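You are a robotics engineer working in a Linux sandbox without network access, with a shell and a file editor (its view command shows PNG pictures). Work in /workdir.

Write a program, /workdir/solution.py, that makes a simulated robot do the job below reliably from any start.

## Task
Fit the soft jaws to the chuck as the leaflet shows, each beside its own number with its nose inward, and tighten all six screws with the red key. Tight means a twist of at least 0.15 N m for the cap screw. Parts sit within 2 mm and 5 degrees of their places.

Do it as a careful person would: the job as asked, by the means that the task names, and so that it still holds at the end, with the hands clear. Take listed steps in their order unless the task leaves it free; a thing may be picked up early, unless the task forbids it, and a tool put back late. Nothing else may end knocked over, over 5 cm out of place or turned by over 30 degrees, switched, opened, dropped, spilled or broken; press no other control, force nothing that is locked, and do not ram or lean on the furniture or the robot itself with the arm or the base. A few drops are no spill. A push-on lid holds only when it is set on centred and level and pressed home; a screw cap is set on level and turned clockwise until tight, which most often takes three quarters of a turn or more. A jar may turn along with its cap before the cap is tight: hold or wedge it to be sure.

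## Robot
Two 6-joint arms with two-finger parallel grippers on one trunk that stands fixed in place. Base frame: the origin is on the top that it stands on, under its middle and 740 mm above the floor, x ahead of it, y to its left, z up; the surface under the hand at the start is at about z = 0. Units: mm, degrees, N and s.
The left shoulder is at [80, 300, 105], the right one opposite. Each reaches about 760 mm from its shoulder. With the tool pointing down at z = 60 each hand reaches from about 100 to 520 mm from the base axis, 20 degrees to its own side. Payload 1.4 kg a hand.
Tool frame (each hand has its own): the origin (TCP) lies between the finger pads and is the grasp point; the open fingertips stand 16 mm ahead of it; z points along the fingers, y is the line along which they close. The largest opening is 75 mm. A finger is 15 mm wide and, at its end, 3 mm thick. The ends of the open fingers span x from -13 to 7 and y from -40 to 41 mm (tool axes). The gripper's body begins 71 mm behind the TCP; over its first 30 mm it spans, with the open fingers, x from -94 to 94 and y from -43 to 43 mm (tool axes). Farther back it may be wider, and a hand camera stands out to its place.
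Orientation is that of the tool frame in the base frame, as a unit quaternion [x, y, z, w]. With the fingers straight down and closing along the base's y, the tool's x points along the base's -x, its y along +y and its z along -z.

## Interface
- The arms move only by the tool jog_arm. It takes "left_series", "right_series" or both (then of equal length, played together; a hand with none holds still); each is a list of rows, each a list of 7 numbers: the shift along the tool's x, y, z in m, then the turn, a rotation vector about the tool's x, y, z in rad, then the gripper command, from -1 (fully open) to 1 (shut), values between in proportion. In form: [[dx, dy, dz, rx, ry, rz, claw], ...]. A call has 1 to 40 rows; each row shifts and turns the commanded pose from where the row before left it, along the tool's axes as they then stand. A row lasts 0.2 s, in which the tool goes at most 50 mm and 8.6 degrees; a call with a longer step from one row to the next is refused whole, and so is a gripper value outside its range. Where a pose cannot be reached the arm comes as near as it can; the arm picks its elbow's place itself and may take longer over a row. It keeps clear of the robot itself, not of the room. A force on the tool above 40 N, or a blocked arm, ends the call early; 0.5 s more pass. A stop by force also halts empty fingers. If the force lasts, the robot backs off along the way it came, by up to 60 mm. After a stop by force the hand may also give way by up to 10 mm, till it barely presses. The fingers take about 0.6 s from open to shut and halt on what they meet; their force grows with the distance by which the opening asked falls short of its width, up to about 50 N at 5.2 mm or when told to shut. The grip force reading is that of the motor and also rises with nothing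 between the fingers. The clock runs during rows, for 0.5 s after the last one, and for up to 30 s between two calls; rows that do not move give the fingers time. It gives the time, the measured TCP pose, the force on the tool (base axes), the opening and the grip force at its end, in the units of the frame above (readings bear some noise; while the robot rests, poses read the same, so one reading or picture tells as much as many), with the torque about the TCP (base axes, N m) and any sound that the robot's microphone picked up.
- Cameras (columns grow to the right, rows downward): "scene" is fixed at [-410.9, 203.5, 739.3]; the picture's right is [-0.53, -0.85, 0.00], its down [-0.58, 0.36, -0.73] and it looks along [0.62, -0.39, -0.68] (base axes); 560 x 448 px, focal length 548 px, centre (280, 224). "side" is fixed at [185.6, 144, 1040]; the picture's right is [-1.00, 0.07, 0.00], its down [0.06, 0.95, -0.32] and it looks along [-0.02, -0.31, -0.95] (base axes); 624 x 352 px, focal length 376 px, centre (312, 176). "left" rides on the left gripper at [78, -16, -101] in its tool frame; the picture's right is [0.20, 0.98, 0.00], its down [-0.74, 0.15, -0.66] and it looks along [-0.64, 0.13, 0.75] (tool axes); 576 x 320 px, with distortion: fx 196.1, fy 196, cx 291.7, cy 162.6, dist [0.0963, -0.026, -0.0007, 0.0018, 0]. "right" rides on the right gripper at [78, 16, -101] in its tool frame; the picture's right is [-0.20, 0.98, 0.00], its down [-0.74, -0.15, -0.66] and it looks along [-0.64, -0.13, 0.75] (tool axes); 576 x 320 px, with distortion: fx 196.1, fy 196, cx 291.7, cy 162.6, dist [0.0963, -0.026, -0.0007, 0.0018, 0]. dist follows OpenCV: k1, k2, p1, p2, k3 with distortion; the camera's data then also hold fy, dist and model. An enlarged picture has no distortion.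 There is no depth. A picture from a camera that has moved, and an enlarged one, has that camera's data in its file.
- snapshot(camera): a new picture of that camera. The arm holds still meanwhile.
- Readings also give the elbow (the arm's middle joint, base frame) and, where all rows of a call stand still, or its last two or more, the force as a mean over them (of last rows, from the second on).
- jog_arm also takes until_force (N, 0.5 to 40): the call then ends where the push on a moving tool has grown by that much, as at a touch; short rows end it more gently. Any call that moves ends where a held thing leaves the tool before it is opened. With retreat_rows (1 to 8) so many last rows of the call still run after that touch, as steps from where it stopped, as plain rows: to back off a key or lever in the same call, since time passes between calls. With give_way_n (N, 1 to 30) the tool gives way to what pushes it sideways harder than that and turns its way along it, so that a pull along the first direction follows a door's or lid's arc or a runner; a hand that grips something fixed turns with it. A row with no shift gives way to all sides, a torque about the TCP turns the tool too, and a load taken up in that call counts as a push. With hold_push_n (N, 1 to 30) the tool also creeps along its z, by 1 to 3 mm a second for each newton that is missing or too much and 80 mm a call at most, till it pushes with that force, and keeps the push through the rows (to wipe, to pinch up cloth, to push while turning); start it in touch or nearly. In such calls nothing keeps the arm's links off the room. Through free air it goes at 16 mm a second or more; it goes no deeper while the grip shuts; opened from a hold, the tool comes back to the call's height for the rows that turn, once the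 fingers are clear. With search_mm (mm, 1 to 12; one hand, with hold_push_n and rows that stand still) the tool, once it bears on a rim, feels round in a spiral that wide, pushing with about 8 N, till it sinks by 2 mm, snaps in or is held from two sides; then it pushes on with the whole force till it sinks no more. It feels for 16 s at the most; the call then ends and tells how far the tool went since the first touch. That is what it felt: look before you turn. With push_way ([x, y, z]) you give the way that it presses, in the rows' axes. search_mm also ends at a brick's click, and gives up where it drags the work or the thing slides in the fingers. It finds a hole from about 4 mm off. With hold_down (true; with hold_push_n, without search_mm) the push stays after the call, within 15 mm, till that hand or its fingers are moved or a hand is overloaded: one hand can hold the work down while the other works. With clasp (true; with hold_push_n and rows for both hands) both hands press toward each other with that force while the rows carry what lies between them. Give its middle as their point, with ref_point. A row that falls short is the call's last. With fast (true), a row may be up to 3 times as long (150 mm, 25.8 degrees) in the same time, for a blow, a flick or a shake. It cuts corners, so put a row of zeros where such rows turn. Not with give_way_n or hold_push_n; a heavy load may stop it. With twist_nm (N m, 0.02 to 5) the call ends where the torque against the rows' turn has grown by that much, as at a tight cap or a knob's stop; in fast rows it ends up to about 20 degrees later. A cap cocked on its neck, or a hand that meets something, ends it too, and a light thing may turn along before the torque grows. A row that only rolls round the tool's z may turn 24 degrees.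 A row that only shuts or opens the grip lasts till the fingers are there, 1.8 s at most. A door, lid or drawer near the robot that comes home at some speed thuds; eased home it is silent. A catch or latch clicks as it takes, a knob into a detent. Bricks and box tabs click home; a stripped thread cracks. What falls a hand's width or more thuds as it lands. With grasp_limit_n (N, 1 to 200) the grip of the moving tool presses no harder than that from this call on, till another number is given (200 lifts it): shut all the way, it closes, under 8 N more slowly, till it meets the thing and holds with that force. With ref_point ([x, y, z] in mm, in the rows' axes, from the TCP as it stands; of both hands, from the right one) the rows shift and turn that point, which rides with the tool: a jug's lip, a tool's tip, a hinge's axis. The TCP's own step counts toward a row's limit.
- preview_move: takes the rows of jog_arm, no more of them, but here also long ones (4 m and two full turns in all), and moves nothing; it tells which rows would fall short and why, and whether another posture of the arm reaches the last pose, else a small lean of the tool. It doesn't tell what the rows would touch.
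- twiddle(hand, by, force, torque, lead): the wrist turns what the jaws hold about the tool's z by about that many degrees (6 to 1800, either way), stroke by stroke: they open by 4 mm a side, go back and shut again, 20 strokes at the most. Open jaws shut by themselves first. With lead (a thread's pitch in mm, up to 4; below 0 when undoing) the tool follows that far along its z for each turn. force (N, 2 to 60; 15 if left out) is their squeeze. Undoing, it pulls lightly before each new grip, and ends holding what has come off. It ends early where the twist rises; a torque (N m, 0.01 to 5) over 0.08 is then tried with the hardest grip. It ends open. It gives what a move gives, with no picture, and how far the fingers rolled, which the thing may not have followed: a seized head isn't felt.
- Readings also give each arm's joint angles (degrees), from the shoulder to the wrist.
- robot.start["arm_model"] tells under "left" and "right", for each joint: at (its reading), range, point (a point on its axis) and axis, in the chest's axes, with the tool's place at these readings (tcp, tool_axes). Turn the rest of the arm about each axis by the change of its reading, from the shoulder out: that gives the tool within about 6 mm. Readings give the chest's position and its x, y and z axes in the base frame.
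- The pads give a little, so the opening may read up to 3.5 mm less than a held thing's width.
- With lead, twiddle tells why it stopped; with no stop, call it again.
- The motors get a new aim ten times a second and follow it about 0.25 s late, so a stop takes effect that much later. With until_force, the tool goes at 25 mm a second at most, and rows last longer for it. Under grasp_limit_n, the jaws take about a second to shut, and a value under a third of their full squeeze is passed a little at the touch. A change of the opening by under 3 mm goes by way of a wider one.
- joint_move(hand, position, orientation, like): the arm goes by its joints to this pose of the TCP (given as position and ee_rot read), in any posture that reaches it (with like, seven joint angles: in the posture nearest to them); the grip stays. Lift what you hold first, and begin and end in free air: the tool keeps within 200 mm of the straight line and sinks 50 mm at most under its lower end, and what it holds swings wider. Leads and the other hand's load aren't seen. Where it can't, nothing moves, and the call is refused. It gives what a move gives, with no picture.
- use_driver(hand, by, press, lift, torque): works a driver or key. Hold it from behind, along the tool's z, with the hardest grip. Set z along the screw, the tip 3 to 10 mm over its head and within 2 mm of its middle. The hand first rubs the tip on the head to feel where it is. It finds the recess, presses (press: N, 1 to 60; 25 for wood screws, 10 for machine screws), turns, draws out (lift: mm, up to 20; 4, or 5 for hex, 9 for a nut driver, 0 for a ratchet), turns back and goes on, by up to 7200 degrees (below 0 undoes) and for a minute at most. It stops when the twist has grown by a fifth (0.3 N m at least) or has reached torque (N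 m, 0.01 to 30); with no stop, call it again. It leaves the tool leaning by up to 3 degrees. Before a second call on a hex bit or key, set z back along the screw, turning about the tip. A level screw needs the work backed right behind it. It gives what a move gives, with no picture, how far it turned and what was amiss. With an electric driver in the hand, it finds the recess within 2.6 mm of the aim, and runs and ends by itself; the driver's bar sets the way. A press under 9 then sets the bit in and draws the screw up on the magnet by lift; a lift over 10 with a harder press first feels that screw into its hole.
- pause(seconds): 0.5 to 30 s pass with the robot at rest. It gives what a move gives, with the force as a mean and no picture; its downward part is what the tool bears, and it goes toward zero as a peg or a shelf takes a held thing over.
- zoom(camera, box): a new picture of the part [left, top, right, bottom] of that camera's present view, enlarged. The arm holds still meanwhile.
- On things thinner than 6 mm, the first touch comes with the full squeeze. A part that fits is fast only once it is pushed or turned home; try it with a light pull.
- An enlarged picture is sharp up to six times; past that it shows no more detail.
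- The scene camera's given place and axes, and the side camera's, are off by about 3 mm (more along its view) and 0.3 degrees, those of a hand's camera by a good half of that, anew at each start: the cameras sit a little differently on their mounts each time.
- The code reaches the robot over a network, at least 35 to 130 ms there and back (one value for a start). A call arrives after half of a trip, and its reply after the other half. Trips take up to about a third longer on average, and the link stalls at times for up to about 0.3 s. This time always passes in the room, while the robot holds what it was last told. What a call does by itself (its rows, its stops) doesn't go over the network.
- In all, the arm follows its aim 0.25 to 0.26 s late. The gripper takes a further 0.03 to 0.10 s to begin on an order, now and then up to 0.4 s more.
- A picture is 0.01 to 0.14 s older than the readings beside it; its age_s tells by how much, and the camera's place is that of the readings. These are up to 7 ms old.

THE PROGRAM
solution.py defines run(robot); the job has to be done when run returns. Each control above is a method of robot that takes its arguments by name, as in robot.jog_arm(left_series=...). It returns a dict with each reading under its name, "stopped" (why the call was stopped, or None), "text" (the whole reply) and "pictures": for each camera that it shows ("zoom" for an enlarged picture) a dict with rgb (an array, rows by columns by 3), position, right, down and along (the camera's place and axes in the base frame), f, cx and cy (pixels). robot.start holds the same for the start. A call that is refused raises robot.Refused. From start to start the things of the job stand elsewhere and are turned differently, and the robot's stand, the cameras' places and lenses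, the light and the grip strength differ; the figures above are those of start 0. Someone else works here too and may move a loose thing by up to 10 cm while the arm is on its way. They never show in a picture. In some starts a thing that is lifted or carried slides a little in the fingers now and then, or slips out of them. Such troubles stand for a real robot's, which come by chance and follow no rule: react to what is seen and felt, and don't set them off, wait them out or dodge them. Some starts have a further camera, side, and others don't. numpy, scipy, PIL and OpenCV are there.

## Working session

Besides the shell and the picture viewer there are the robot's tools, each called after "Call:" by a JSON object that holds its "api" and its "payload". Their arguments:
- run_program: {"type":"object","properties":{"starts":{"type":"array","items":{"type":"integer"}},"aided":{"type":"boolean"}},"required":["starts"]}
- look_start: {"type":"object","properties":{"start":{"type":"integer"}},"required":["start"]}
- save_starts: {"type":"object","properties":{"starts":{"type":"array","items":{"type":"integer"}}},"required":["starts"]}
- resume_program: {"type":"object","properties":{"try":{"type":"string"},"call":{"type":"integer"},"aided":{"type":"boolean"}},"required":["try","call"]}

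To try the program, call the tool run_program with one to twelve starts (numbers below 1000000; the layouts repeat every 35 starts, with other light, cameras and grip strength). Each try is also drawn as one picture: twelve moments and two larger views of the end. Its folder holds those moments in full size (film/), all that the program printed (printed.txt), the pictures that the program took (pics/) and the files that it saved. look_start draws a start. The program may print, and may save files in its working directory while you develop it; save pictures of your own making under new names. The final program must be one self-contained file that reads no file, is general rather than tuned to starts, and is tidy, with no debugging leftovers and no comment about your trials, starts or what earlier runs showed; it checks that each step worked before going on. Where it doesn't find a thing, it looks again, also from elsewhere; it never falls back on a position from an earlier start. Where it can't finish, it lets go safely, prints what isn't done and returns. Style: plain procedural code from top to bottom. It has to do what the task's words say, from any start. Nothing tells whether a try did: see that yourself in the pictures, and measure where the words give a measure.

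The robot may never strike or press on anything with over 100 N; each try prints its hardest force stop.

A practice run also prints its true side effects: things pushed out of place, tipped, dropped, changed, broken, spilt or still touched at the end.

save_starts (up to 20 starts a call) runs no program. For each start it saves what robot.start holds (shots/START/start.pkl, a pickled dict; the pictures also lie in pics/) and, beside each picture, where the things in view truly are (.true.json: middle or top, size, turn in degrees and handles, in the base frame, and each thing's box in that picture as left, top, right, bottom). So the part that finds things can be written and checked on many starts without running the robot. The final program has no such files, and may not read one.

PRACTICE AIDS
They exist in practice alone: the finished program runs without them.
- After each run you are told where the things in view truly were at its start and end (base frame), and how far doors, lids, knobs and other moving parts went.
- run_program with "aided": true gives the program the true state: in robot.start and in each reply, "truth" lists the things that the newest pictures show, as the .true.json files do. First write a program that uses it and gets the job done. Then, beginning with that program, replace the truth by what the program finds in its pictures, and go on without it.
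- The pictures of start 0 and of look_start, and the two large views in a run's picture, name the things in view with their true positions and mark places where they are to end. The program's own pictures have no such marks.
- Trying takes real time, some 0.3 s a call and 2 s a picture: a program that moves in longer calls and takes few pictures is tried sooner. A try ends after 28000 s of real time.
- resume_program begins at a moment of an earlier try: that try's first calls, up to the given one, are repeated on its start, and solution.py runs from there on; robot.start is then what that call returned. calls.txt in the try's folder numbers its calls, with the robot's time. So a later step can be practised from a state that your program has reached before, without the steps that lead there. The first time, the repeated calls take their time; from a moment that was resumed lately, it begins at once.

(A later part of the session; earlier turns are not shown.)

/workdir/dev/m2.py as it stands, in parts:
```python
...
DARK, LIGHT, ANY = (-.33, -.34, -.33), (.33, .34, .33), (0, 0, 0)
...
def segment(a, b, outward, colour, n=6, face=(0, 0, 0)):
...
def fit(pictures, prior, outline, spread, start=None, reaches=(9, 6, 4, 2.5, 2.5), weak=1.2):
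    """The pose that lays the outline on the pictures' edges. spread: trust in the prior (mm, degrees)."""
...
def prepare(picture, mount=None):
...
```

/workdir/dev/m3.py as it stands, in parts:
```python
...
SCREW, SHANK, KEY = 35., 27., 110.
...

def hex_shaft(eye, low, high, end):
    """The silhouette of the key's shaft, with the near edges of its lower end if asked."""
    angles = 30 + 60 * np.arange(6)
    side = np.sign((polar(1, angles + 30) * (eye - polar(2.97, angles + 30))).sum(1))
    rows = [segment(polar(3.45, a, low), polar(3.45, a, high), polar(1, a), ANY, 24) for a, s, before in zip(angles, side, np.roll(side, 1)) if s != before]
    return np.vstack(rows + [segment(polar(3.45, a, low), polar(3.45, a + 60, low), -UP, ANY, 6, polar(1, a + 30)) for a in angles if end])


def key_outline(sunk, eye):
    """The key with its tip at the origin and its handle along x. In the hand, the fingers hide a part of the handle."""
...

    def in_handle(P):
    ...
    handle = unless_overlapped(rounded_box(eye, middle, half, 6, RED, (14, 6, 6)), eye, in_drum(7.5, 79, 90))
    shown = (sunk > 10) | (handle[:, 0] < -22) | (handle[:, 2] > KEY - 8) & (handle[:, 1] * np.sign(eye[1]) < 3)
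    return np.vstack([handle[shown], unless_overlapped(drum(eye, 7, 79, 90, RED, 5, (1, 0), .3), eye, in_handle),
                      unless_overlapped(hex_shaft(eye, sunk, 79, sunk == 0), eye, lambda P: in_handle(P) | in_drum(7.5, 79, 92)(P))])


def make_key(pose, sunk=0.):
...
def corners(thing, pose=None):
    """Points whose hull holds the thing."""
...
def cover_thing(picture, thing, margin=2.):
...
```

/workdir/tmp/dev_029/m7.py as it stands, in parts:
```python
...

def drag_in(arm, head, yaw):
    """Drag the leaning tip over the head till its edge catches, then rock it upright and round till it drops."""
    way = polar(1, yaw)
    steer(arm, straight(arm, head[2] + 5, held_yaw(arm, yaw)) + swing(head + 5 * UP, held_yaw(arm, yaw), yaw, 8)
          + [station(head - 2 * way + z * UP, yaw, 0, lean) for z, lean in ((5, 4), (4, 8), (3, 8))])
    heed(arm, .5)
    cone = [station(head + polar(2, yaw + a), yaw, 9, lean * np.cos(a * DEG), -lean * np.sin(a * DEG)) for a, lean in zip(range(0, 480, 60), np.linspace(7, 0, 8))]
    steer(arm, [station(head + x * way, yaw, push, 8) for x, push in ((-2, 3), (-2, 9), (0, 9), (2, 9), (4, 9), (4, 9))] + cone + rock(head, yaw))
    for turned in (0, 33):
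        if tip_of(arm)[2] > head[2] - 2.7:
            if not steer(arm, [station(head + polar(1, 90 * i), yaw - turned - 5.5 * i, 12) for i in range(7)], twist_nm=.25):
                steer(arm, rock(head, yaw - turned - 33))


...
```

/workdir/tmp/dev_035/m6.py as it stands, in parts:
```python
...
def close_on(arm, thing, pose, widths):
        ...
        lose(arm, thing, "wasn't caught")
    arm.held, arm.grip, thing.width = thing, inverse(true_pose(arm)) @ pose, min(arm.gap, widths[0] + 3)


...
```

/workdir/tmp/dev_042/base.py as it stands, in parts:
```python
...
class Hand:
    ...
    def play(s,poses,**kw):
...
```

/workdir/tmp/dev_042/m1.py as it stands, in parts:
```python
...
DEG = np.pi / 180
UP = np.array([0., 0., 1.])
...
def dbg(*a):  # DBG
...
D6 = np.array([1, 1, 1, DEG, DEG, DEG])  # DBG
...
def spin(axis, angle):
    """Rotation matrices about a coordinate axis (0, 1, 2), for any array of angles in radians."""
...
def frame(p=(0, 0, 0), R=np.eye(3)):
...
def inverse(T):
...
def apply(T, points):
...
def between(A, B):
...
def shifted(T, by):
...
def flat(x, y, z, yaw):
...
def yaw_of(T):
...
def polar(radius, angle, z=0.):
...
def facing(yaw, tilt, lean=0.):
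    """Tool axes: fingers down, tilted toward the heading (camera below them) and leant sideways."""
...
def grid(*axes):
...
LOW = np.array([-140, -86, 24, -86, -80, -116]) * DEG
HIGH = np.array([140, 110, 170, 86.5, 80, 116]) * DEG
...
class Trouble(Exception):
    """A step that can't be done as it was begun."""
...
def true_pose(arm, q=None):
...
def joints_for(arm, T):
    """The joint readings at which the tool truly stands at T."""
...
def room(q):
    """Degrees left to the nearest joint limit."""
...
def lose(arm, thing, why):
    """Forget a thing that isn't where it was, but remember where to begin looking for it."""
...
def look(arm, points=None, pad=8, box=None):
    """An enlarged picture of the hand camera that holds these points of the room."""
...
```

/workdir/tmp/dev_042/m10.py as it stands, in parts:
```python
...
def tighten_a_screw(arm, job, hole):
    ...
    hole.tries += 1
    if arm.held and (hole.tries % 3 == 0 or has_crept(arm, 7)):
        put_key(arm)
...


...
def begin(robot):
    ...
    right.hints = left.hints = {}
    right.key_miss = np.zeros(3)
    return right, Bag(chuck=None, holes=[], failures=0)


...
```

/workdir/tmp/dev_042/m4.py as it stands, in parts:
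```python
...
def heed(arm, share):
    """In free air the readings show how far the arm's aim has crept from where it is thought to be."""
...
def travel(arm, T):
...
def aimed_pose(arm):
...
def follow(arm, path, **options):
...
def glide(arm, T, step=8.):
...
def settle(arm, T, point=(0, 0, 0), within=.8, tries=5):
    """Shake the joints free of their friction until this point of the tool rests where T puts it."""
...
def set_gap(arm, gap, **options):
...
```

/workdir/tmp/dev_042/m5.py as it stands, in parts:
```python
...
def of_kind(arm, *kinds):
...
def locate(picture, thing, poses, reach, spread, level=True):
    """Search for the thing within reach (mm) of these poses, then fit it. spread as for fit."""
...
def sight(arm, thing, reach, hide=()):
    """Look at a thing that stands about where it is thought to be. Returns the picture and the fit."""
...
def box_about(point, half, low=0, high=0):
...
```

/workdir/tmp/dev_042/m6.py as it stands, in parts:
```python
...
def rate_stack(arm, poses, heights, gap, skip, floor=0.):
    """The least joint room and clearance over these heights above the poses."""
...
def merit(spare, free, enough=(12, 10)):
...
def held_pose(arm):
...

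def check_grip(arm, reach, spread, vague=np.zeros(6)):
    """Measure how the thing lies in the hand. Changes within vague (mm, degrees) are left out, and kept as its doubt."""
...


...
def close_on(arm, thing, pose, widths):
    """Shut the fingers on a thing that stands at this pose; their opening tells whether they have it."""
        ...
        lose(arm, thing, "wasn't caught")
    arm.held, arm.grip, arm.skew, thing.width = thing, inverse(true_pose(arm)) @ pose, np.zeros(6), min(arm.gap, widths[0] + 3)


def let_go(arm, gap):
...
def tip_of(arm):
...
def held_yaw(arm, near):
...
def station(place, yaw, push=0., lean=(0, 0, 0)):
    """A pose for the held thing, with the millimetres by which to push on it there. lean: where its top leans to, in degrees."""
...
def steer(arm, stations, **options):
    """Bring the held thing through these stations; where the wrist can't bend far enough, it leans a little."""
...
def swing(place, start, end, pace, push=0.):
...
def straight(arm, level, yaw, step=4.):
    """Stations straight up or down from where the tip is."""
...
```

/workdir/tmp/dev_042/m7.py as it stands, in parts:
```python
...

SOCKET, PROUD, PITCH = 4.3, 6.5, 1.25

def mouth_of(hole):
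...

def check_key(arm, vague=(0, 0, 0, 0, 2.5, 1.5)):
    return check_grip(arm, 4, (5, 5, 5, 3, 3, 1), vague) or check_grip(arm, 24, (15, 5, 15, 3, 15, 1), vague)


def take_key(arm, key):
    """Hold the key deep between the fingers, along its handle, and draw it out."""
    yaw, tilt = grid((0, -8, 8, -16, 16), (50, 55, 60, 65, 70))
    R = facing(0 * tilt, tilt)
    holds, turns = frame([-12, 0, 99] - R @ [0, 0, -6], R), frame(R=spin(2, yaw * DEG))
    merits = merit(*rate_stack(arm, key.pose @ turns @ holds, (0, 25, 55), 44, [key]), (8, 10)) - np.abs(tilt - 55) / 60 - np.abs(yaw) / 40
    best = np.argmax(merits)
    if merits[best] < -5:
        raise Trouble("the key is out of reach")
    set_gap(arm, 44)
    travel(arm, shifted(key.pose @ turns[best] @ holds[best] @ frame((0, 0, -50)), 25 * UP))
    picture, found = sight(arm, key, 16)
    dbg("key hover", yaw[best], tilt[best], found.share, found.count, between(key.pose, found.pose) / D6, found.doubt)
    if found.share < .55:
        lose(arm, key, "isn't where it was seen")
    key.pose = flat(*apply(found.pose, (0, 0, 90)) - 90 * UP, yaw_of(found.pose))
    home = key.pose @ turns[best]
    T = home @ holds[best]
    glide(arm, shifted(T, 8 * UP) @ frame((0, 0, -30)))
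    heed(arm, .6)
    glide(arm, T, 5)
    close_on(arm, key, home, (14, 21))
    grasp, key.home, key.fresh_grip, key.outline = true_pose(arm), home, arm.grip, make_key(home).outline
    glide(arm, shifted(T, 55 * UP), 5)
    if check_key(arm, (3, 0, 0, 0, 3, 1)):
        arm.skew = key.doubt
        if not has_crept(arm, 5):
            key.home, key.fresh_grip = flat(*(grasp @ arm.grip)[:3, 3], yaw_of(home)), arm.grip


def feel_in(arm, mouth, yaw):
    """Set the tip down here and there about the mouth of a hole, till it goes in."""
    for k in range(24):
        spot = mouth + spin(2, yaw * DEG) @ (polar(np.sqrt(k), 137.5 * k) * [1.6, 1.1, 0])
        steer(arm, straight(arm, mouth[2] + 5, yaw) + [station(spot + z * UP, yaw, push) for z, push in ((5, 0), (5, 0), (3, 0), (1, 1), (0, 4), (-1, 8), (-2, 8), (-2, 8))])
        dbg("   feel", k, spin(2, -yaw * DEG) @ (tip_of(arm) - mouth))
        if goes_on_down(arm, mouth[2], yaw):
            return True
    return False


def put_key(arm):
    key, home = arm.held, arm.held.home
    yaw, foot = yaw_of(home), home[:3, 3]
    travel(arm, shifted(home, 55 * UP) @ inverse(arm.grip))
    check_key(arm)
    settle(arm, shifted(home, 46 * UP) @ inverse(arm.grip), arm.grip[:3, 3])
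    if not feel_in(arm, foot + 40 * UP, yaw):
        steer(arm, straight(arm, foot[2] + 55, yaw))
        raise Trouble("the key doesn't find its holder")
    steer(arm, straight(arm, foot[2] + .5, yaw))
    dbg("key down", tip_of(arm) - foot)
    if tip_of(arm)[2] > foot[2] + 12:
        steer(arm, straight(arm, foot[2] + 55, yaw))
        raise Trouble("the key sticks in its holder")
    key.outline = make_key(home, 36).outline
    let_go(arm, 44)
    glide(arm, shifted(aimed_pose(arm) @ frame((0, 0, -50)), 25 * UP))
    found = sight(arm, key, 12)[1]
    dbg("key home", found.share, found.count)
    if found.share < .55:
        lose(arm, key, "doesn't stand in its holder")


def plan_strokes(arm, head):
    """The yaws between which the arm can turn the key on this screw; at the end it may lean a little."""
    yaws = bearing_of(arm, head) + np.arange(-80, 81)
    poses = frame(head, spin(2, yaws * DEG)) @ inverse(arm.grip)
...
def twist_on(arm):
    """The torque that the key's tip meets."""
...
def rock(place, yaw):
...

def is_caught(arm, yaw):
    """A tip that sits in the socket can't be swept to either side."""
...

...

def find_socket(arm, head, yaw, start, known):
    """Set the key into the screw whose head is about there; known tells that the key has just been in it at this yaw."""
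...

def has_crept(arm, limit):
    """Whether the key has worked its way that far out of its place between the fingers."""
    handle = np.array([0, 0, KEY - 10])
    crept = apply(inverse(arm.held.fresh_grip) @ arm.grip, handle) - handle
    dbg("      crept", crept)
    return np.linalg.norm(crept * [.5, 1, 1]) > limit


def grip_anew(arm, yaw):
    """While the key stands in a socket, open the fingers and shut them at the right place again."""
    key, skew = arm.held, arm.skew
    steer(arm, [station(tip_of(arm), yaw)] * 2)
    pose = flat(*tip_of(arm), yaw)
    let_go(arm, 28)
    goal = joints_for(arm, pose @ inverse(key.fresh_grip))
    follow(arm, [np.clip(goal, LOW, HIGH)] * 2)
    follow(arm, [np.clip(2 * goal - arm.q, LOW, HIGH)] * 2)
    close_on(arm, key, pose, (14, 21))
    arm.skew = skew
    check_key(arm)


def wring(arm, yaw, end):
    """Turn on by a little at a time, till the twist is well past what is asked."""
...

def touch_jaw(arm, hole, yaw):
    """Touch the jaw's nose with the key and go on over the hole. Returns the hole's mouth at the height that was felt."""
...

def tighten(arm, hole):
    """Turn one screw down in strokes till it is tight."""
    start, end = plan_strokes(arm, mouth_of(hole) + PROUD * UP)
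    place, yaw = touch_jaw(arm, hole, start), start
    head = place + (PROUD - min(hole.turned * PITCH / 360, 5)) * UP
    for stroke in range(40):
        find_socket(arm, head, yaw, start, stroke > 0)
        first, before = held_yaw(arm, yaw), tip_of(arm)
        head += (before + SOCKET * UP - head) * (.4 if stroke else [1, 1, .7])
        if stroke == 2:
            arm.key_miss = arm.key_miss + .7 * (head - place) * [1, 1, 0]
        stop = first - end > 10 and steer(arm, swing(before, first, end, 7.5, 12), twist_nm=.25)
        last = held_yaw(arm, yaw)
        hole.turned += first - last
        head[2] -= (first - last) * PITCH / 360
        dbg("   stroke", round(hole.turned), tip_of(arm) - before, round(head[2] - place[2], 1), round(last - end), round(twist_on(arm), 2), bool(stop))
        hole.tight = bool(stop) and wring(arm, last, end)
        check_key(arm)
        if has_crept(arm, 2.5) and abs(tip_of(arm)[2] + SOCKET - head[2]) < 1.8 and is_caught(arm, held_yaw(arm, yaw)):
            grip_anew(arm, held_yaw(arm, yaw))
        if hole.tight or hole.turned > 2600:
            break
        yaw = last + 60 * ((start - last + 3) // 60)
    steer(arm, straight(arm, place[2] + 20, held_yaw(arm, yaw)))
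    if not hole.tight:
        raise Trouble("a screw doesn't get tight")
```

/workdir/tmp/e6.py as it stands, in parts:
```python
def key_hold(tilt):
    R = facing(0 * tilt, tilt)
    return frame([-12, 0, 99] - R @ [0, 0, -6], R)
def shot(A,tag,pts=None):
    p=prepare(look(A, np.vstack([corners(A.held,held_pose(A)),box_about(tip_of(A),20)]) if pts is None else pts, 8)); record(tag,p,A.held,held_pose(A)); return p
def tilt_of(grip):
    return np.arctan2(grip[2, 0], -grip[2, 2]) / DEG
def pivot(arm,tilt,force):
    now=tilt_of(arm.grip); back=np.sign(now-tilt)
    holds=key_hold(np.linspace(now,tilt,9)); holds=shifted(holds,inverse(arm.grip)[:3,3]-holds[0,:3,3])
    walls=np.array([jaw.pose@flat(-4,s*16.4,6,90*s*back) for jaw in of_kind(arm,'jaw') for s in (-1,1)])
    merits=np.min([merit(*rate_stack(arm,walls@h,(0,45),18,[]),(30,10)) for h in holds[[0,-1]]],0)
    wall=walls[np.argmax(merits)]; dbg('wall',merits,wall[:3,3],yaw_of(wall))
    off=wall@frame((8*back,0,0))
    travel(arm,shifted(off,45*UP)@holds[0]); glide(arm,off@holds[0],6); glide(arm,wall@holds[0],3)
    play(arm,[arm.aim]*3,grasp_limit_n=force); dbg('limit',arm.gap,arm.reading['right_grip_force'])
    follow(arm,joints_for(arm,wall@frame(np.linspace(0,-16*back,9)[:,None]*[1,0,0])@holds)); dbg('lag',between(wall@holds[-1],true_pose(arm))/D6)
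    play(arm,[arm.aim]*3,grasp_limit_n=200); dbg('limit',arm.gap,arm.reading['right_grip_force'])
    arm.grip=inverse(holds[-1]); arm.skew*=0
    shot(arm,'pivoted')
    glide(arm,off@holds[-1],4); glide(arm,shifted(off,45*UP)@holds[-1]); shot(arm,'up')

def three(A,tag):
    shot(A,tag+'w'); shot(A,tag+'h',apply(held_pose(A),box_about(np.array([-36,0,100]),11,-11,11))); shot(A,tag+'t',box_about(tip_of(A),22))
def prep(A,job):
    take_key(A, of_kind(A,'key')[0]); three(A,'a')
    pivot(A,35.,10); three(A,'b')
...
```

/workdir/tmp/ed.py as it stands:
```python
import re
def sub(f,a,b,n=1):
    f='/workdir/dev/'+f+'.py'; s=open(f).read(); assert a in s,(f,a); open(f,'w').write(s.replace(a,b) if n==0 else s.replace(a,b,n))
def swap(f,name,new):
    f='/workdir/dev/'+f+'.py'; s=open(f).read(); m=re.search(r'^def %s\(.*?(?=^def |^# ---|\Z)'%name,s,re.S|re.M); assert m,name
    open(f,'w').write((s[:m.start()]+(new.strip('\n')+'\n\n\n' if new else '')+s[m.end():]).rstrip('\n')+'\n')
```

View /workdir/tmp/a.jpg

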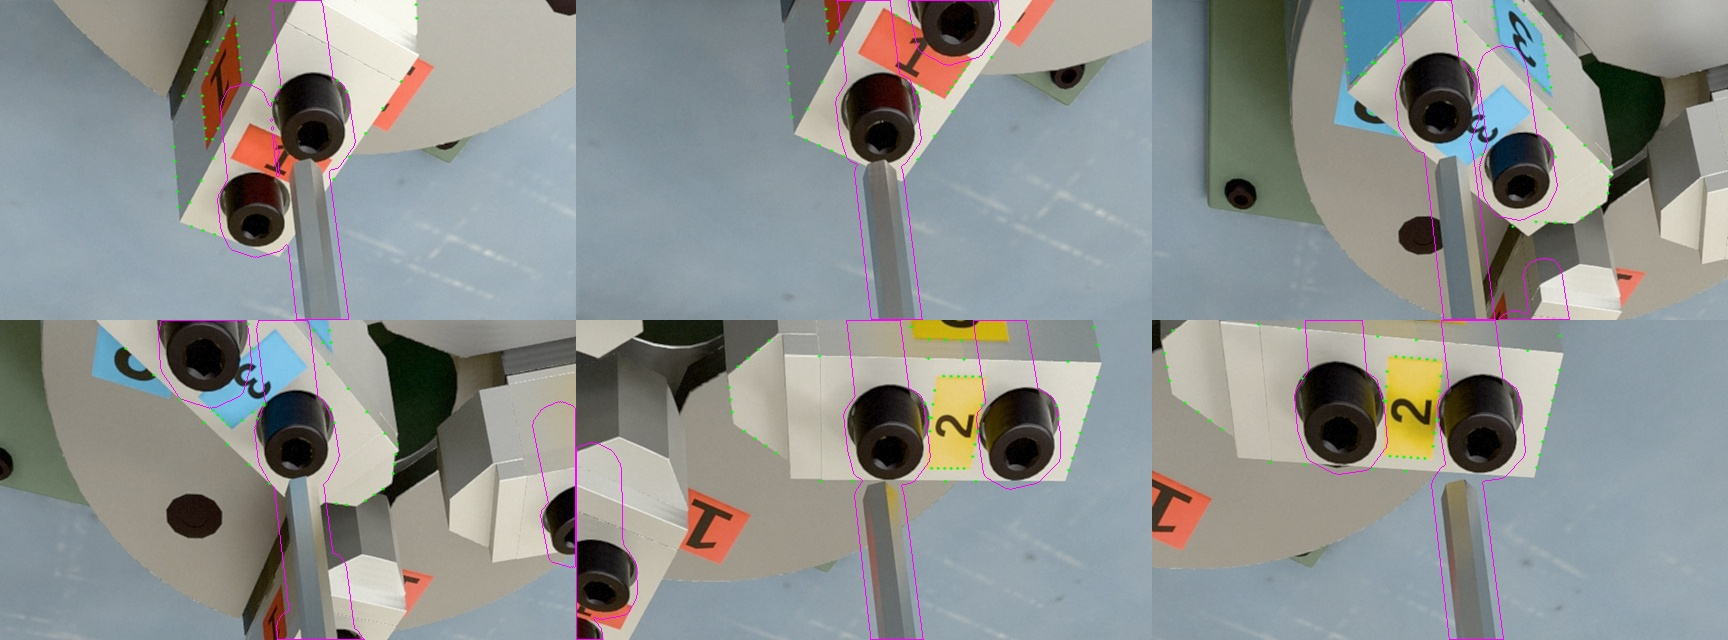

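```bash
cd /workdir/tmp; python - <<'E'
from ed import *
swap('m3','hex_shaft','''
def hex_shaft(eye, low, high):
    """The two silhouette lines of the key's shaft."""
    angles = 30 + 60 * np.arange(6)
    side = np.sign((polar(1, angles + 30) * (eye - polar(3, angles + 30))).sum(1))
    return np.vstack([segment(polar(3.45, a, low), polar(3.45, a, high), polar(1, a), ANY, 24) for a in angles[side != np.roll(side, 1)]])
''')
sub('m3',"hex_shaft(eye, sunk, 79, sunk == 0)","hex_shaft(eye, max(sunk, 5), 79)")
sub('m3',"shown = (sunk > 10) |","shown = (sunk > 0) |")
swap('m6','check_grip','''
def check_grip(arm, reach, spread):
    """Measure how the thing lies in the hand."""
    thing = arm.held
    thing.pose = held_pose(arm)
    picture = prepare(look(arm, corners(thing), 8), None if thing.kind == "key" else arm.mount)
    found = locate(picture, thing, [thing.pose], reach, spread, False)
    dbg("in hand", round(found.share, 2), found.count, between(thing.pose, found.pose) / D6, "gap", arm.gap)
    if found.share > .55:
        arm.grip = inverse(true_pose(arm)) @ found.pose
    return found.share > .55
''')
sub('m6',"arm.held, arm.grip, arm.skew, thing.width = thing, inverse(true_pose(arm)) @ pose, np.zeros(6), min","arm.held, arm.grip, thing.width = thing, inverse(true_pose(arm)) @ pose, min")
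sub('m10',"    right.key_miss = np.zeros(3)\n","")
sub('m10',"(hole.tries % 3 == 0 or has_crept(arm, 7))","(hole.tries % 3 == 0 or has_crept(arm, 9))")
sub('m7',"SOCKET, PROUD, PITCH = 4.3, 6.5, 1.25","SOCKET, PROUD, PITCH, WORK_TILT = 4.3, 6.5, 1.25, 35.")
swap('m7','check_key','''
def key_hold(tilt):
    """The tool's pose in the key's frame when the fingers hold its handle, at this angle to its shaft."""
    R = facing(0 * tilt, tilt)
    return frame([-12, 0, 99] - R @ [0, 0, -6], R)


def key_tilt(arm):
    return np.arctan2(arm.grip[0, 2], arm.grip[2, 2]) / DEG % 360 - 180 if False else np.arctan2(-arm.grip[0, 2], -arm.grip[2, 2]) / DEG


def check_key(arm):
    """Measure how the key lies in the hand, in pictures of its handle and its tip. Returns the latter."""
    key, spread = arm.held, (5, 2, 5, 1, 5, 1)
    for _ in range(2):
        pose = held_pose(arm)
        handle, tip = (prepare(look(arm, points)) for points in (apply(pose, np.c_[tuple(grid((-40, 40), (-9, 9), (82, 110)))]), box_about(pose[:3, 3], 22)))
        found = locate(handle, key, [pose @ frame(100 * UP, spin(1, a * DEG)) @ frame(-100 * UP) for a in (0, -3, 3, -6, 6)], 4, spread, False)
        found = fit([handle, tip], found.pose, key.outline, spread, reaches=(5, 3, 2.5, 2.5))
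        dbg("      key", round(found.share, 2), found.count, between(pose, found.pose) / D6, "gap", arm.gap)
        if found.share > .72:
            key.pose, arm.grip = found.pose, inverse(true_pose(arm)) @ found.pose
            return tip
        check_grip(arm, 24, (15, 2, 15, 1, 15, 1))
    return tip
'''.replace("np.arctan2(arm.grip[0, 2], arm.grip[2, 2]) / DEG % 360 - 180 if False else np.arctan2(-arm.grip[0, 2], -arm.grip[2, 2]) / DEG","np.arctan2(arm.grip[2, 0], -arm.grip[2, 2]) / DEG"))
swap('m7','take_key','''
def take_key(arm, key):
    """Hold the key deep between the fingers, along its handle, and draw it out."""
    yaw, tilt = grid((0, -8, 8, -16, 16), np.arange(WORK_TILT, 76, 5))
    holds, turns = key_hold(tilt), frame(R=spin(2, yaw * DEG))
    merits = merit(*rate_stack(arm, key.pose @ turns @ holds, (0, 25, 55), 44, [key]), (12, 10)) - tilt / 60 - np.abs(yaw) / 40
    best = np.argmax(merits)
    if merits[best] < -5:
        raise Trouble("the key is out of reach")
    set_gap(arm, 44)
    travel(arm, shifted(key.pose @ turns[best] @ holds[best] @ frame((0, 0, -50)), 25 * UP))
    picture, found = sight(arm, key, 16)
    dbg("key hover", yaw[best], tilt[best], found.share, found.count, between(key.pose, found.pose) / D6, found.doubt)
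    if found.share < .55:
        lose(arm, key, "isn't where it was seen")
    key.pose = flat(*apply(found.pose, (0, 0, 90)) - 90 * UP, yaw_of(found.pose))
    key.home, key.tilt, key.outline = key.pose @ turns[best], tilt[best], make_key(key.pose).outline
    T = key.home @ holds[best]
    glide(arm, shifted(T, 8 * UP) @ frame((0, 0, -30)))
    heed(arm, .6)
    glide(arm, T, 5)
    close_on(arm, key, key.home, (14, 21))
    check_key(arm)
    key.home = flat(*tip_of(arm), yaw_of(key.home))
    glide(arm, shifted(T, 55 * UP), 5)
    check_key(arm)


def swivel_key(arm, tilt):
    """Change the key's angle to the fingers: grip it lightly and lever its shaft against a jaw's side."""
    back, holds = np.sign(key_tilt(arm) - tilt), key_hold(np.linspace(key_tilt(arm), tilt, 9))
    holds = shifted(holds, (inverse(arm.grip) - holds[0])[:3, 3])
    levering = shifted(holds, np.linspace(0, -12 * back - 2, 9)[:, None] * [1, 0, 0])
    walls = np.array([jaw.pose @ flat(-4, side * 16.4, 6, 90 * side * back + a) for jaw in of_kind(arm, "jaw") for side in (-1, 1) for a in (0, -12, 12)])
    merits = np.min([merit(*rate_stack(arm, walls @ hold, (0, 45), 18, []), (15, 10)) for hold in levering[[0, -1]]], 0) - (np.arange(len(walls)) % 3 > 0) / 4
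    if merits.max() < -5:
        raise Trouble("there is no room to swivel the key")
    wall = walls[np.argmax(merits)]
    clear = wall @ frame((8 * back, 0, 0))
    travel(arm, shifted(clear, 45 * UP) @ holds[0])
    glide(arm, clear @ holds[0], 6)
    glide(arm, wall @ holds[0], 3)
    play(arm, [arm.aim] * 3, grasp_limit_n=10)
    follow(arm, joints_for(arm, wall @ levering))
    play(arm, [arm.aim] * 3, grasp_limit_n=200)
    arm.grip = inverse(holds[-1])
    glide(arm, clear @ holds[-1], 5)
    glide(arm, shifted(clear, 45 * UP) @ holds[-1])
    check_key(arm)
    dbg("swivel", merits.max(), tilt, key_tilt(arm))
''')
swap('m7','put_key','''
def put_key(arm):
    key, home = arm.held, arm.held.home
    yaw, foot = yaw_of(home), home[:3, 3]
    for more in (0, 2, 4):
        if merit(*rate_stack(arm, (home @ inverse(arm.grip))[None], (0, 25, 55), 44, []))[0] < 0:
            swivel_key(arm, key.tilt + more)
    travel(arm, shifted(home, 55 * UP) @ inverse(arm.grip))
    check_key(arm)
    settle(arm, shifted(home, 46 * UP) @ inverse(arm.grip), arm.grip[:3, 3])
    if not feel_in(arm, foot + 40 * UP, yaw):
        steer(arm, straight(arm, foot[2] + 55, yaw))
        raise Trouble("the key doesn't find its holder")
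    steer(arm, straight(arm, foot[2] + .5, yaw))
    dbg("key down", tip_of(arm) - foot)
    if tip_of(arm)[2] > foot[2] + 12:
        steer(arm, straight(arm, foot[2] + 55, yaw))
        raise Trouble("the key sticks in its holder")
    key.outline = make_key(home, 36).outline
    let_go(arm, 44)
    glide(arm, shifted(aimed_pose(arm) @ frame((0, 0, -50)), 25 * UP))
    found = sight(arm, key, 12)[1]
    dbg("key home", found.share, found.count)
    if found.share < .55:
        lose(arm, key, "doesn't stand in its holder")
''')
swap('m7','is_caught','''
def head_of(hole, jaw_pose):
    return apply(jaw_pose, (hole.x, 0, 30 + PROUD - min(hole.turned * PITCH / 360, 5)))


def sight_head(arm, hole):
    """Look at the key and the jaw. Returns the top of the screw's head, and whether the jaw was made out."""
    picture = check_key(arm)
    for thing in of_kind(arm, "screw", "key"):
        cover_thing(picture, thing, 1.)
    found = locate(picture, hole.jaw, [hole.jaw.pose], 7, (4, 4, 4, 1.5, 1.5, 2), False)
    seen = found.share > .7 and found.count > 20
    dbg("      jaw", round(found.share, 2), found.count, spin(2, -yaw_of(held_pose(arm)) * DEG) @ (head_of(hole, found.pose) - head_of(hole, hole.jaw.pose)))
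    return head_of(hole, found.pose if seen else hole.jaw.pose), seen
''')
swap('m7','drag_in','''
def drag_in(arm, head, yaw):
    """Drag the leaning tip over the head till its edge catches, then rock it upright and round till it drops."""
    spare = room(joints_for(arm, station(head, yaw, 0, polar(8, yaw))[0] @ inverse(arm.grip)))
    ahead = yaw + 180 * (spare < 0 and spare < room(joints_for(arm, station(head, yaw, 0, polar(-8, yaw))[0] @ inverse(arm.grip))))
    way = polar(1, ahead)
    steer(arm, [station(head - 2 * way + z * UP, yaw, 0, lean * way) for z, lean in ((5, 4), (4, 8), (3, 8))])
    heed(arm, .5)
    cone = [station(head + polar(2, ahead + a), yaw, 9, polar(lean, ahead + a)) for a, lean in zip(range(0, 480, 60), np.linspace(7, 0, 8))]
    steer(arm, [station(head + x * way, yaw, push, 8 * way) for x, push in ((-2, 3), (-2, 9), (0, 9), (2, 9), (4, 9), (4, 9))] + cone + rock(head, yaw))
''')
swap('m7','find_socket','''
def find_socket(arm, hole, yaw, start):
    """Set the key into the screw, first at this yaw, and see that it is in."""
    for k in range(7):
        now, above = held_yaw(arm, yaw), head_of(hole, hole.jaw.pose) + 6 * UP
        steer(arm, straight(arm, above[2], now) + swing(above, now, yaw, 8) + [station(above, yaw)])
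        head = sight_head(arm, hole)[0]
        drag_in(arm, head + min(k / 2, 1.5) * polar(1, arm.dice.uniform(0, 360)), yaw)
        for turned in (0, 33, 66):
            seen_head, seen = sight_head(arm, hole)
            x, y, z = spin(2, -yaw * DEG) @ (tip_of(arm) - seen_head) + SOCKET * UP
            dbg("   entry", k, turned, np.array([x, y, z]), spin(2, -yaw * DEG) @ (tip_of(arm) - head), round(held_yaw(arm, yaw) - yaw))
            if seen and np.hypot(x, y) < 2.8 and -2.5 < z < 2 and z + x < 2.6:
                return
            if np.hypot(x, y) > 3.5 or turned == 66 or yaw - turned < start - 40:
                break
            if not steer(arm, [station(head + polar(1, 90 * i), yaw - turned - 5.5 * i, 12) for i in range(7)], twist_nm=.25):
                steer(arm, rock(head, yaw - turned - 33))
        yaw = yaw if k == 0 else start
    steer(arm, straight(arm, head[2] + 15, held_yaw(arm, yaw)))
    raise Trouble("the key doesn't find a screw's socket")
''')
swap('m7','has_crept','''
def has_crept(arm, limit):
    """Whether the key's handle has worked its way that far out of its place between the fingers."""
    handle = np.array([0, 0, KEY - 10])
    crept = apply(key_hold(key_tilt(arm)) @ arm.grip, handle) - handle
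    dbg("      crept", crept, round(key_tilt(arm), 1))
    return np.linalg.norm(crept * [.5, 1, 1]) > limit
''')
swap('m7','grip_anew','''
def grip_anew(arm, yaw):
    """While the key stands in a socket, open the fingers and shut them at the right place again."""
    key = arm.held
    steer(arm, [station(tip_of(arm), yaw)] * 2)
    pose = flat(*tip_of(arm), yaw)
    let_go(arm, 28)
    goal = joints_for(arm, pose @ key_hold(WORK_TILT))
    follow(arm, [np.clip(goal, LOW, HIGH)] * 2)
    follow(arm, [np.clip(2 * goal - arm.q, LOW, HIGH)] * 2)
    close_on(arm, key, pose, (14, 21))
    check_key(arm)
''')
swap('m7','touch_jaw','')
swap('m7','tighten','''
def tighten(arm, hole):
    """Turn one screw down in strokes till it is tight."""
    for _ in range(3):
        if abs(key_tilt(arm) - WORK_TILT) > 6:
            swivel_key(arm, WORK_TILT)
    start, end = plan_strokes(arm, head_of(hole, hole.jaw.pose))
    travel(arm, flat(*mouth_of(hole) + 24 * UP, start) @ inverse(arm.grip))
    yaw = start
    for _ in range(45):
        find_socket(arm, hole, yaw, start)
        if has_crept(arm, 3) or abs(key_tilt(arm) - WORK_TILT) > 5:
            grip_anew(arm, held_yaw(arm, yaw))
        first, before = held_yaw(arm, yaw), tip_of(arm)
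        stop = first - end > 10 and steer(arm, swing(before, first, end, 7.5, 12), twist_nm=.25)
        last = held_yaw(arm, yaw)
        hole.turned += first - last
        dbg("   stroke", round(hole.turned), tip_of(arm) - before, round(last - end), round(twist_on(arm), 2), bool(stop))
        hole.tight = bool(stop) and wring(arm, last, end)
        if hole.tight or hole.turned > 2600:
            break
        yaw = last + 60 * ((start - last + 3) // 60)
    steer(arm, straight(arm, mouth_of(hole)[2] + 20, held_yaw(arm, yaw)))
    if not hole.tight:
        raise Trouble("a screw doesn't get tight")
''')
E
cat > e7.py <<'E'
def prep(A,job): pass
E
python build.py dbg "resume='042_start106/s16',steps=2,most_bad=1"
```

```text
/workdir/solution.py 2173 lines
```

Call:
{"api": "resume_program", "payload": {"try": "042_start106", "call": 423}}

```text
start 106: the program ran to its end; ended at 1847 s after 966 calls; force stops 0; side effects: ch key is still touched; picture: runs/046_start106/film.png
truly, at the start (base frame, mm): soft jaw middle [199.0, -69.0, 15.0], turned 177.0 degrees; soft jaw middle [184.0, 120.0, 15.0], turned 107.0 degrees; soft jaw middle [295.0, 20.0, 15.0], turned 133.0 degrees; cap screw middle [439.0, -322.0, 16.0], turned -16.0 degrees; cap screw middle [370.0, -396.0, 18.0], turned -167.0 degrees; cap screw middle [433.0, -461.0, 18.0], turned 34.0 degrees; cap screw middle [426.0, -242.0, 18.0], turned -93.0 degrees; cap screw middle [520.0, -286.0, 24.0], turned 45.0 degrees; cap screw middle [646.0, -213.0, 18.0], turned -124.0 degrees; chuck leaflet middle [512.0, 200.0, 133.0], turned -40.0 degrees; t-handle hex key middle [651.0, -368.0, 65.0], turned -45.0 degrees; g clamp middle [233.0, 488.0, 13.0], turned -60.0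 degrees
truly, at the end (base frame, mm): soft jaw middle [383.0, -112.0, 77.0], turned 45.0 degrees; soft jaw middle [305.0, -133.0, 77.0], turned 165.0 degrees; soft jaw middle [362.0, -190.0, 77.0], turned -75.0 degrees; cap screw middle [284.0, -127.0, 81.0], turned -110.0 degrees; cap screw middle [368.0, -211.0, 81.0], turned -150.0 degrees; cap screw middle [380.0, -115.0, 76.0], turned 98.0 degrees; cap screw middle [361.0, -186.0, 81.0], turned -21.0 degrees; cap screw middle [398.0, -97.0, 76.0], turned 77.0 degrees; cap screw middle [309.0, -134.0, 81.0], turned -143.0 degrees; t-handle hex key middle [397.0, -97.0, 167.0], turned 71.0 degrees; g clamp middle [233.0, 488.0, 13.0], turned -60.0 degrees; chuck leaflet middle [512.0, 200.0, 133.0], turned -40.0 degrees; duct tape middle [-85.0, 820.0, 24.0], turned -45.0 degrees
Not done: 0 jaws aren't fitted, 0 screws aren't in and 4 aren't tight.
```

```bash
cd /workdir/tmp; head -130 ../runs/046_start106/dbg.txt | cut -c1-130; tail -3 ../runs/046_start106/dbg.txt
```

```text
key hover 0.0 55.0 0.9482758620689655 110 [ 5.64  1.28 -2.08 -0.24  0.45 -0.84] [1.27 0.18 0.24 0.11 0.24 0.14]
grasp key 17.3 53.6
      key 0.6 45 [ 0.28  0.62 -1.53 -0.21  2.37  0.16] gap 17.3
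in hand 0.72 72 [ 0.9   0.28 -1.42 -0.44  1.98  0.15] gap 17.3
      key 0.6 45 [-0.61  0.03 -0.15  0.02  0.46  0.13] gap 17.3
in hand 0.73 73 [ 0.03 -0.16  0.08 -0.16 -0.14  0.11] gap 17.3
      key 0.3 24 [-1.19 -0.78 -0.39  0.16 -0.62 -0.14] gap 16.9
in hand 0.97 99 [  4.35   1.01 -16.32   0.35  -2.87   0.37] gap 16.9
      key 0.85 81 [ 0.7  -0.11 -0.06 -0.02 -0.1   0.09] gap 16.9
      key 0.96 76 [ 4.96 -0.2  -2.43 -0.02 -4.39 -0.19] gap 16.7
swivel 2.0 35.0 30.606771030178137
plan strokes 120 -0.31381784239624944
plan strokes 70 14.815172770780475
      key 0.96 89 [ 0.03 -0.12 -0.01 -0.14 -0.02  0.17] gap 16.7
      jaw 1.0 33 [ 0.33  1.75 -0.62]
      key 0.96 89 [ 0.12 -0.01 -0.04  0.03 -0.03 -0.18] gap 16.7
      jaw 0.97 36 [-1.13 -0.15 -0.99]
   entry 0 0 [ 0.69 -0.39 -0.48] [-0.76 -2.28 -5.16] -1
      crept [ -1.1    0.41 -22.45] 30.6
grasp key 17.3 53.2
      key 0.97 75 [ 0.73  0.26 -0.01 -0.49 -0.12 -0.55] gap 17.3
   stroke 69 [-0.48  0.25 -0.47] 0 0.02 False
      key 0.95 73 [-0.42 -0.03 -0.01 -0.04  0.06  0.09] gap 17.3
      jaw 1.0 35 [ 0.11 -0.   -1.02]
      key 0.96 74 [ 0.35 -0.04 -0.04 -0.01 -0.09  0.13] gap 17.3
      jaw 1.0 45 [-0.2  -0.3  -1.64]
   entry 0 0 [ 0.52 -0.26  0.02] [ 0.21 -0.55 -4.9 ] 0
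      crept [0.73 0.53 0.23] 35.2
   stroke 129 [-0.16  0.46  0.03] 0 0.05 False
      key 0.95 73 [-0.31 -0.02 -0.04 -0.02  0.11  0.02] gap 17.3
      jaw 1.0 38 [ 0.08 -0.47 -1.35]
      key 0.96 74 [-0.1   0.    0.06 -0.02 -0.04  0.05] gap 17.3
      jaw 1.0 43 [-0.16 -0.5  -1.66]
   entry 0 0 [-1.39 -0.59  4.81] [-1.63 -0.62  0.2 ] 0
      key 0.93 68 [ 0.06  0.   -0.05  0.02  0.02  0.1 ] gap 17.3
      jaw 0.92 44 [-1.19 -0.6  -0.35]
   entry 0 33 [ 1.45 -1.48  2.65] [ 0.05 -0.86 -0.66] -33
      key 0.95 73 [-0.13  0.01 -0.02  0.    0.04 -0.07] gap 17.3
      jaw 1.0 39 [ 0.1  -0.34 -1.12]
      key 0.97 75 [ 0.17 -0.02  0.01 -0.01 -0.06  0.07] gap 17.3
      jaw 1.0 44 [-0.18 -0.37 -1.69]
   entry 1 0 [-2.01 -0.66  4.79] [-2.29 -0.7  -0.09] 0
      key 0.93 68 [-0.12  0.01 -0.02  0.    0.05  0.1 ] gap 17.3
      jaw 0.92 46 [-0.99 -0.31 -0.87]
   entry 1 33 [-0.58 -1.48  3.96] [-1.68 -0.86 -0.09] -33
      key 0.99 76 [ 0.02 -0.05 -0.05 -0.05  0.03  0.03] gap 17.3
      jaw 1.0 27 [ 0.21 -0.21 -1.05]
      key 1.0 78 [ 0.06 -0.02 -0.01 -0.01  0.03  0.07] gap 17.3
      jaw 1.0 37 [-0.43 -0.22 -1.5 ]
   entry 2 0 [ 0.79 -0.43  3.45] [ 0.15 -0.44 -1.3 ] 0
      key 0.91 68 [ 0.22  0.07 -0.08  0.11 -0.06 -0.02] gap 17.3
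      jaw 0.92 56 [-0.07  0.31 -1.22]
   entry 2 33 [ 1.01 -0.92 -0.56] [ 0.91 -0.42 -5.02] -33
      crept [0.79 0.46 0.06] 35.3
   stroke 166 [-0.1  -0.22  0.23] 0 0.09 False
      key 0.96 74 [-0.72  0.01  0.09 -0.07  0.14 -0.05] gap 17.3
      jaw 1.0 37 [ 0.15 -0.25 -0.85]
      key 0.99 77 [ 0.14  0.03 -0.02  0.03 -0.06  0.04] gap 17.3
      jaw 1.0 43 [-0.14 -0.46 -1.45]
   entry 0 0 [-1.42 -0.32  4.74] [-1.71 -0.52 -0.16] 0
      key 0.93 69 [ 0.14 -0.02 -0.06  0.02  0.01  0.07] gap 17.3
      jaw 0.9 45 [-1.09 -0.03 -0.71]
   entry 0 33 [-0.07 -1.46  3.73] [-1.15 -0.64 -0.43] -33
      key 0.99 77 [-0.36  0.01  0.05 -0.04  0.08 -0.08] gap 17.3
      jaw 1.0 36 [ 0.15 -0.25 -1.23]
      key 0.97 76 [ 0.16  0.02 -0.02  0.03 -0.05  0.06] gap 17.3
      jaw 1.0 44 [ 0.52  0.87 -1.95]
   entry 1 0 [-1.98 -0.16  4.84] [-1.61  0.97 -0.17] 0
      key 0.93 69 [-0.05  0.01 -0.02  0.02  0.03  0.06] gap 17.3
      jaw 0.9 45 [-1.39 -0.26 -0.71]
   entry 1 33 [-0.2  -1.19  3.74] [-1.65 -0.41 -0.04] -33
      key 1.0 80 [-2.21  0.25 -7.02  0.12  1.25 -0.15] gap 17.1
      jaw 1.0 30 [ 0.11 -0.59 -1.47]
      key 0.99 80 [-0.11  0.04 -0.03  0.02  0.02  0.  ] gap 17.1
      jaw 1.0 34 [-0.71 -0.01 -1.71]
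   entry 2 0 [-1.91 -1.23  4.6 ] [-2.73 -0.65  0.06] 0
      key 0.94 73 [ 0.36 -0.   -0.05  0.06 -0.11  0.02] gap 17.1
      jaw 0.9 46 [-0.63 -0.64 -1.36]
   entry 2 33 [ 0.87 -0.9   3.31] [-0.12 -0.5  -0.88] -33
      key 0.97 77 [-0.78  0.11  0.15  0.03  0.12 -0.16] gap 17.1
      jaw 0.91 52 [-0.58 -0.24 -0.22]
   entry 2 66 [ 0.11 -0.65 -0.76] [-0.45  0.37 -3.8 ] -66
      crept [-0.02  0.48 -6.59] 36.8
grasp key 17.3 52.7
      key 0.38 29 [-0.92  2.02 -2.25  0.58  2.91  0.83] gap 17.3
in hand 0.64 58 [ 2.79 -0.21 -3.17 -1.18  1.64 -0.03] gap 17.3
      key 0.75 62 [-2.47  0.31  2.59  0.61  5.39 -0.27] gap 17.3
   stroke 166 [0. 0. 0.] 3 -0.0 False
      key 0.8 60 [-5.82  0.61 -2.31  0.38  4.09  0.82] gap 17.1
      jaw 1.0 34 [ 0.19 -0.51 -1.12]
      key 0.73 51 [ 0.14 -0.02  0.02 -0.   -0.09  0.02] gap 17.1
      jaw 1.0 36 [-0.33 -0.46 -1.48]
   entry 0 0 [-0.9  -0.15 -0.77] [-1.43 -0.1  -5.44] 0
      crept [12.16  0.29  2.39] 46.0
grasp key 17.1 53.4
      key 0.7 54 [ 2.52  0.2   0.49  0.05 -6.48 -0.48] gap 17.1
in hand 0.67 61 [-9.78  2.01 -9.08  1.3   2.55  1.64] gap 17.1
      key 0.75 51 [ 8.33 -1.29  6.9  -1.04 -7.41 -1.04] gap 17.1
   stroke 229 [-1.78  2.33 -0.06] 1 0.01 False
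      key 0.94 81 [ 2.63 -0.39  2.85 -0.39 -2.67 -0.53] gap 17.1
      jaw 1.0 38 [-0.12 -0.39 -1.29]
      key 0.92 81 [ 7.05  0.62 -3.05  0.36 -3.44  0.2 ] gap 17.3
      jaw 1.0 40 [-0.16 -0.   -1.71]
   entry 0 0 [ 4.7  -0.87  4.66] [ 4.67 -0.48 -0.05] 0
      key 0.96 91 [-0.14  0.06  0.01  0.06  0.06 -0.03] gap 17.3
      jaw 1.0 43 [-0.24 -0.4  -0.77]
      key 0.93 88 [ 0.08  0.02  0.05  0.03 -0.06  0.01] gap 17.3
      jaw 1.0 51 [-0.11  0.45 -1.69]
   entry 1 0 [-1.41 -1.25  4.66] [-1.28 -0.41 -0.57] 0
      key 0.98 88 [-0.18 -0.02  0.21 -0.01 -0.02 -0.02] gap 17.3
      jaw 0.9 56 [-0.59 -0.23 -0.85]
   entry 1 33 [-1.47 -0.21  4.22] [-1.85  0.32 -0.16] -33
      key 0.96 91 [-0.33 -0.02 -0.07 -0.07  0.18  0.06] gap 17.3
      jaw 1.0 41 [-0.39 -0.03 -0.87]
      key 0.98 94 [ 0.21 -0.02 -0.12  0.01 -0.01 -0.  ] gap 17.3
      jaw 1.0 50 [-0.71 -0.09 -1.21]
   entry 2 0 [-1.49  0.3   4.3 ] [-1.82  0.24 -0.34] 0
      key 0.91 84 [-0.3   0.18  0.18  0.17  0.04 -0.16] gap 17.3
      jaw 0.87 55 [-0.39 -0.13 -1.55]
   entry 2 33 [-1.38  1.18  4.52] [-1.4   1.32 -0.46] -34
      key 0.96 88 [-0.21 -0.08  0.18 -0.11 -0.    0.15] gap 17.3
      jaw 1.0 72 [-0.32 -0.87 -1.02]
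   entry 2 66 [-0.32  1.62  4.19] [-0.86  1.59 -0.26] -66
      key 0.96 92 [ 0.53 -0.12 -0.43 -0.04 -0.02  0.01] gap 17.3
      jaw 1.0 43 [-0.66 -0.48 -0.58]
      key 0.96 91 [-0.66  0.09  0.2   0.04  0.23 -0.07] gap 17.3
      jaw 1.0 47 [-0.45  0.27 -1.06]
   entry 3 0 [-3.24  0.23  4.08] [-3.02  0.98 -0.7 ] 0
      key 0.92 85 [ 0.02  0.09  0.06  0.11 -0.04 -0.09] gap 17.3
      jaw 0.87 54 [-0.44 -0.33 -1.24]
   wring 6 0.33
   wring 9 0.41
== step 18 call 1389 at 1434 s cpu 55 sim 1847
```

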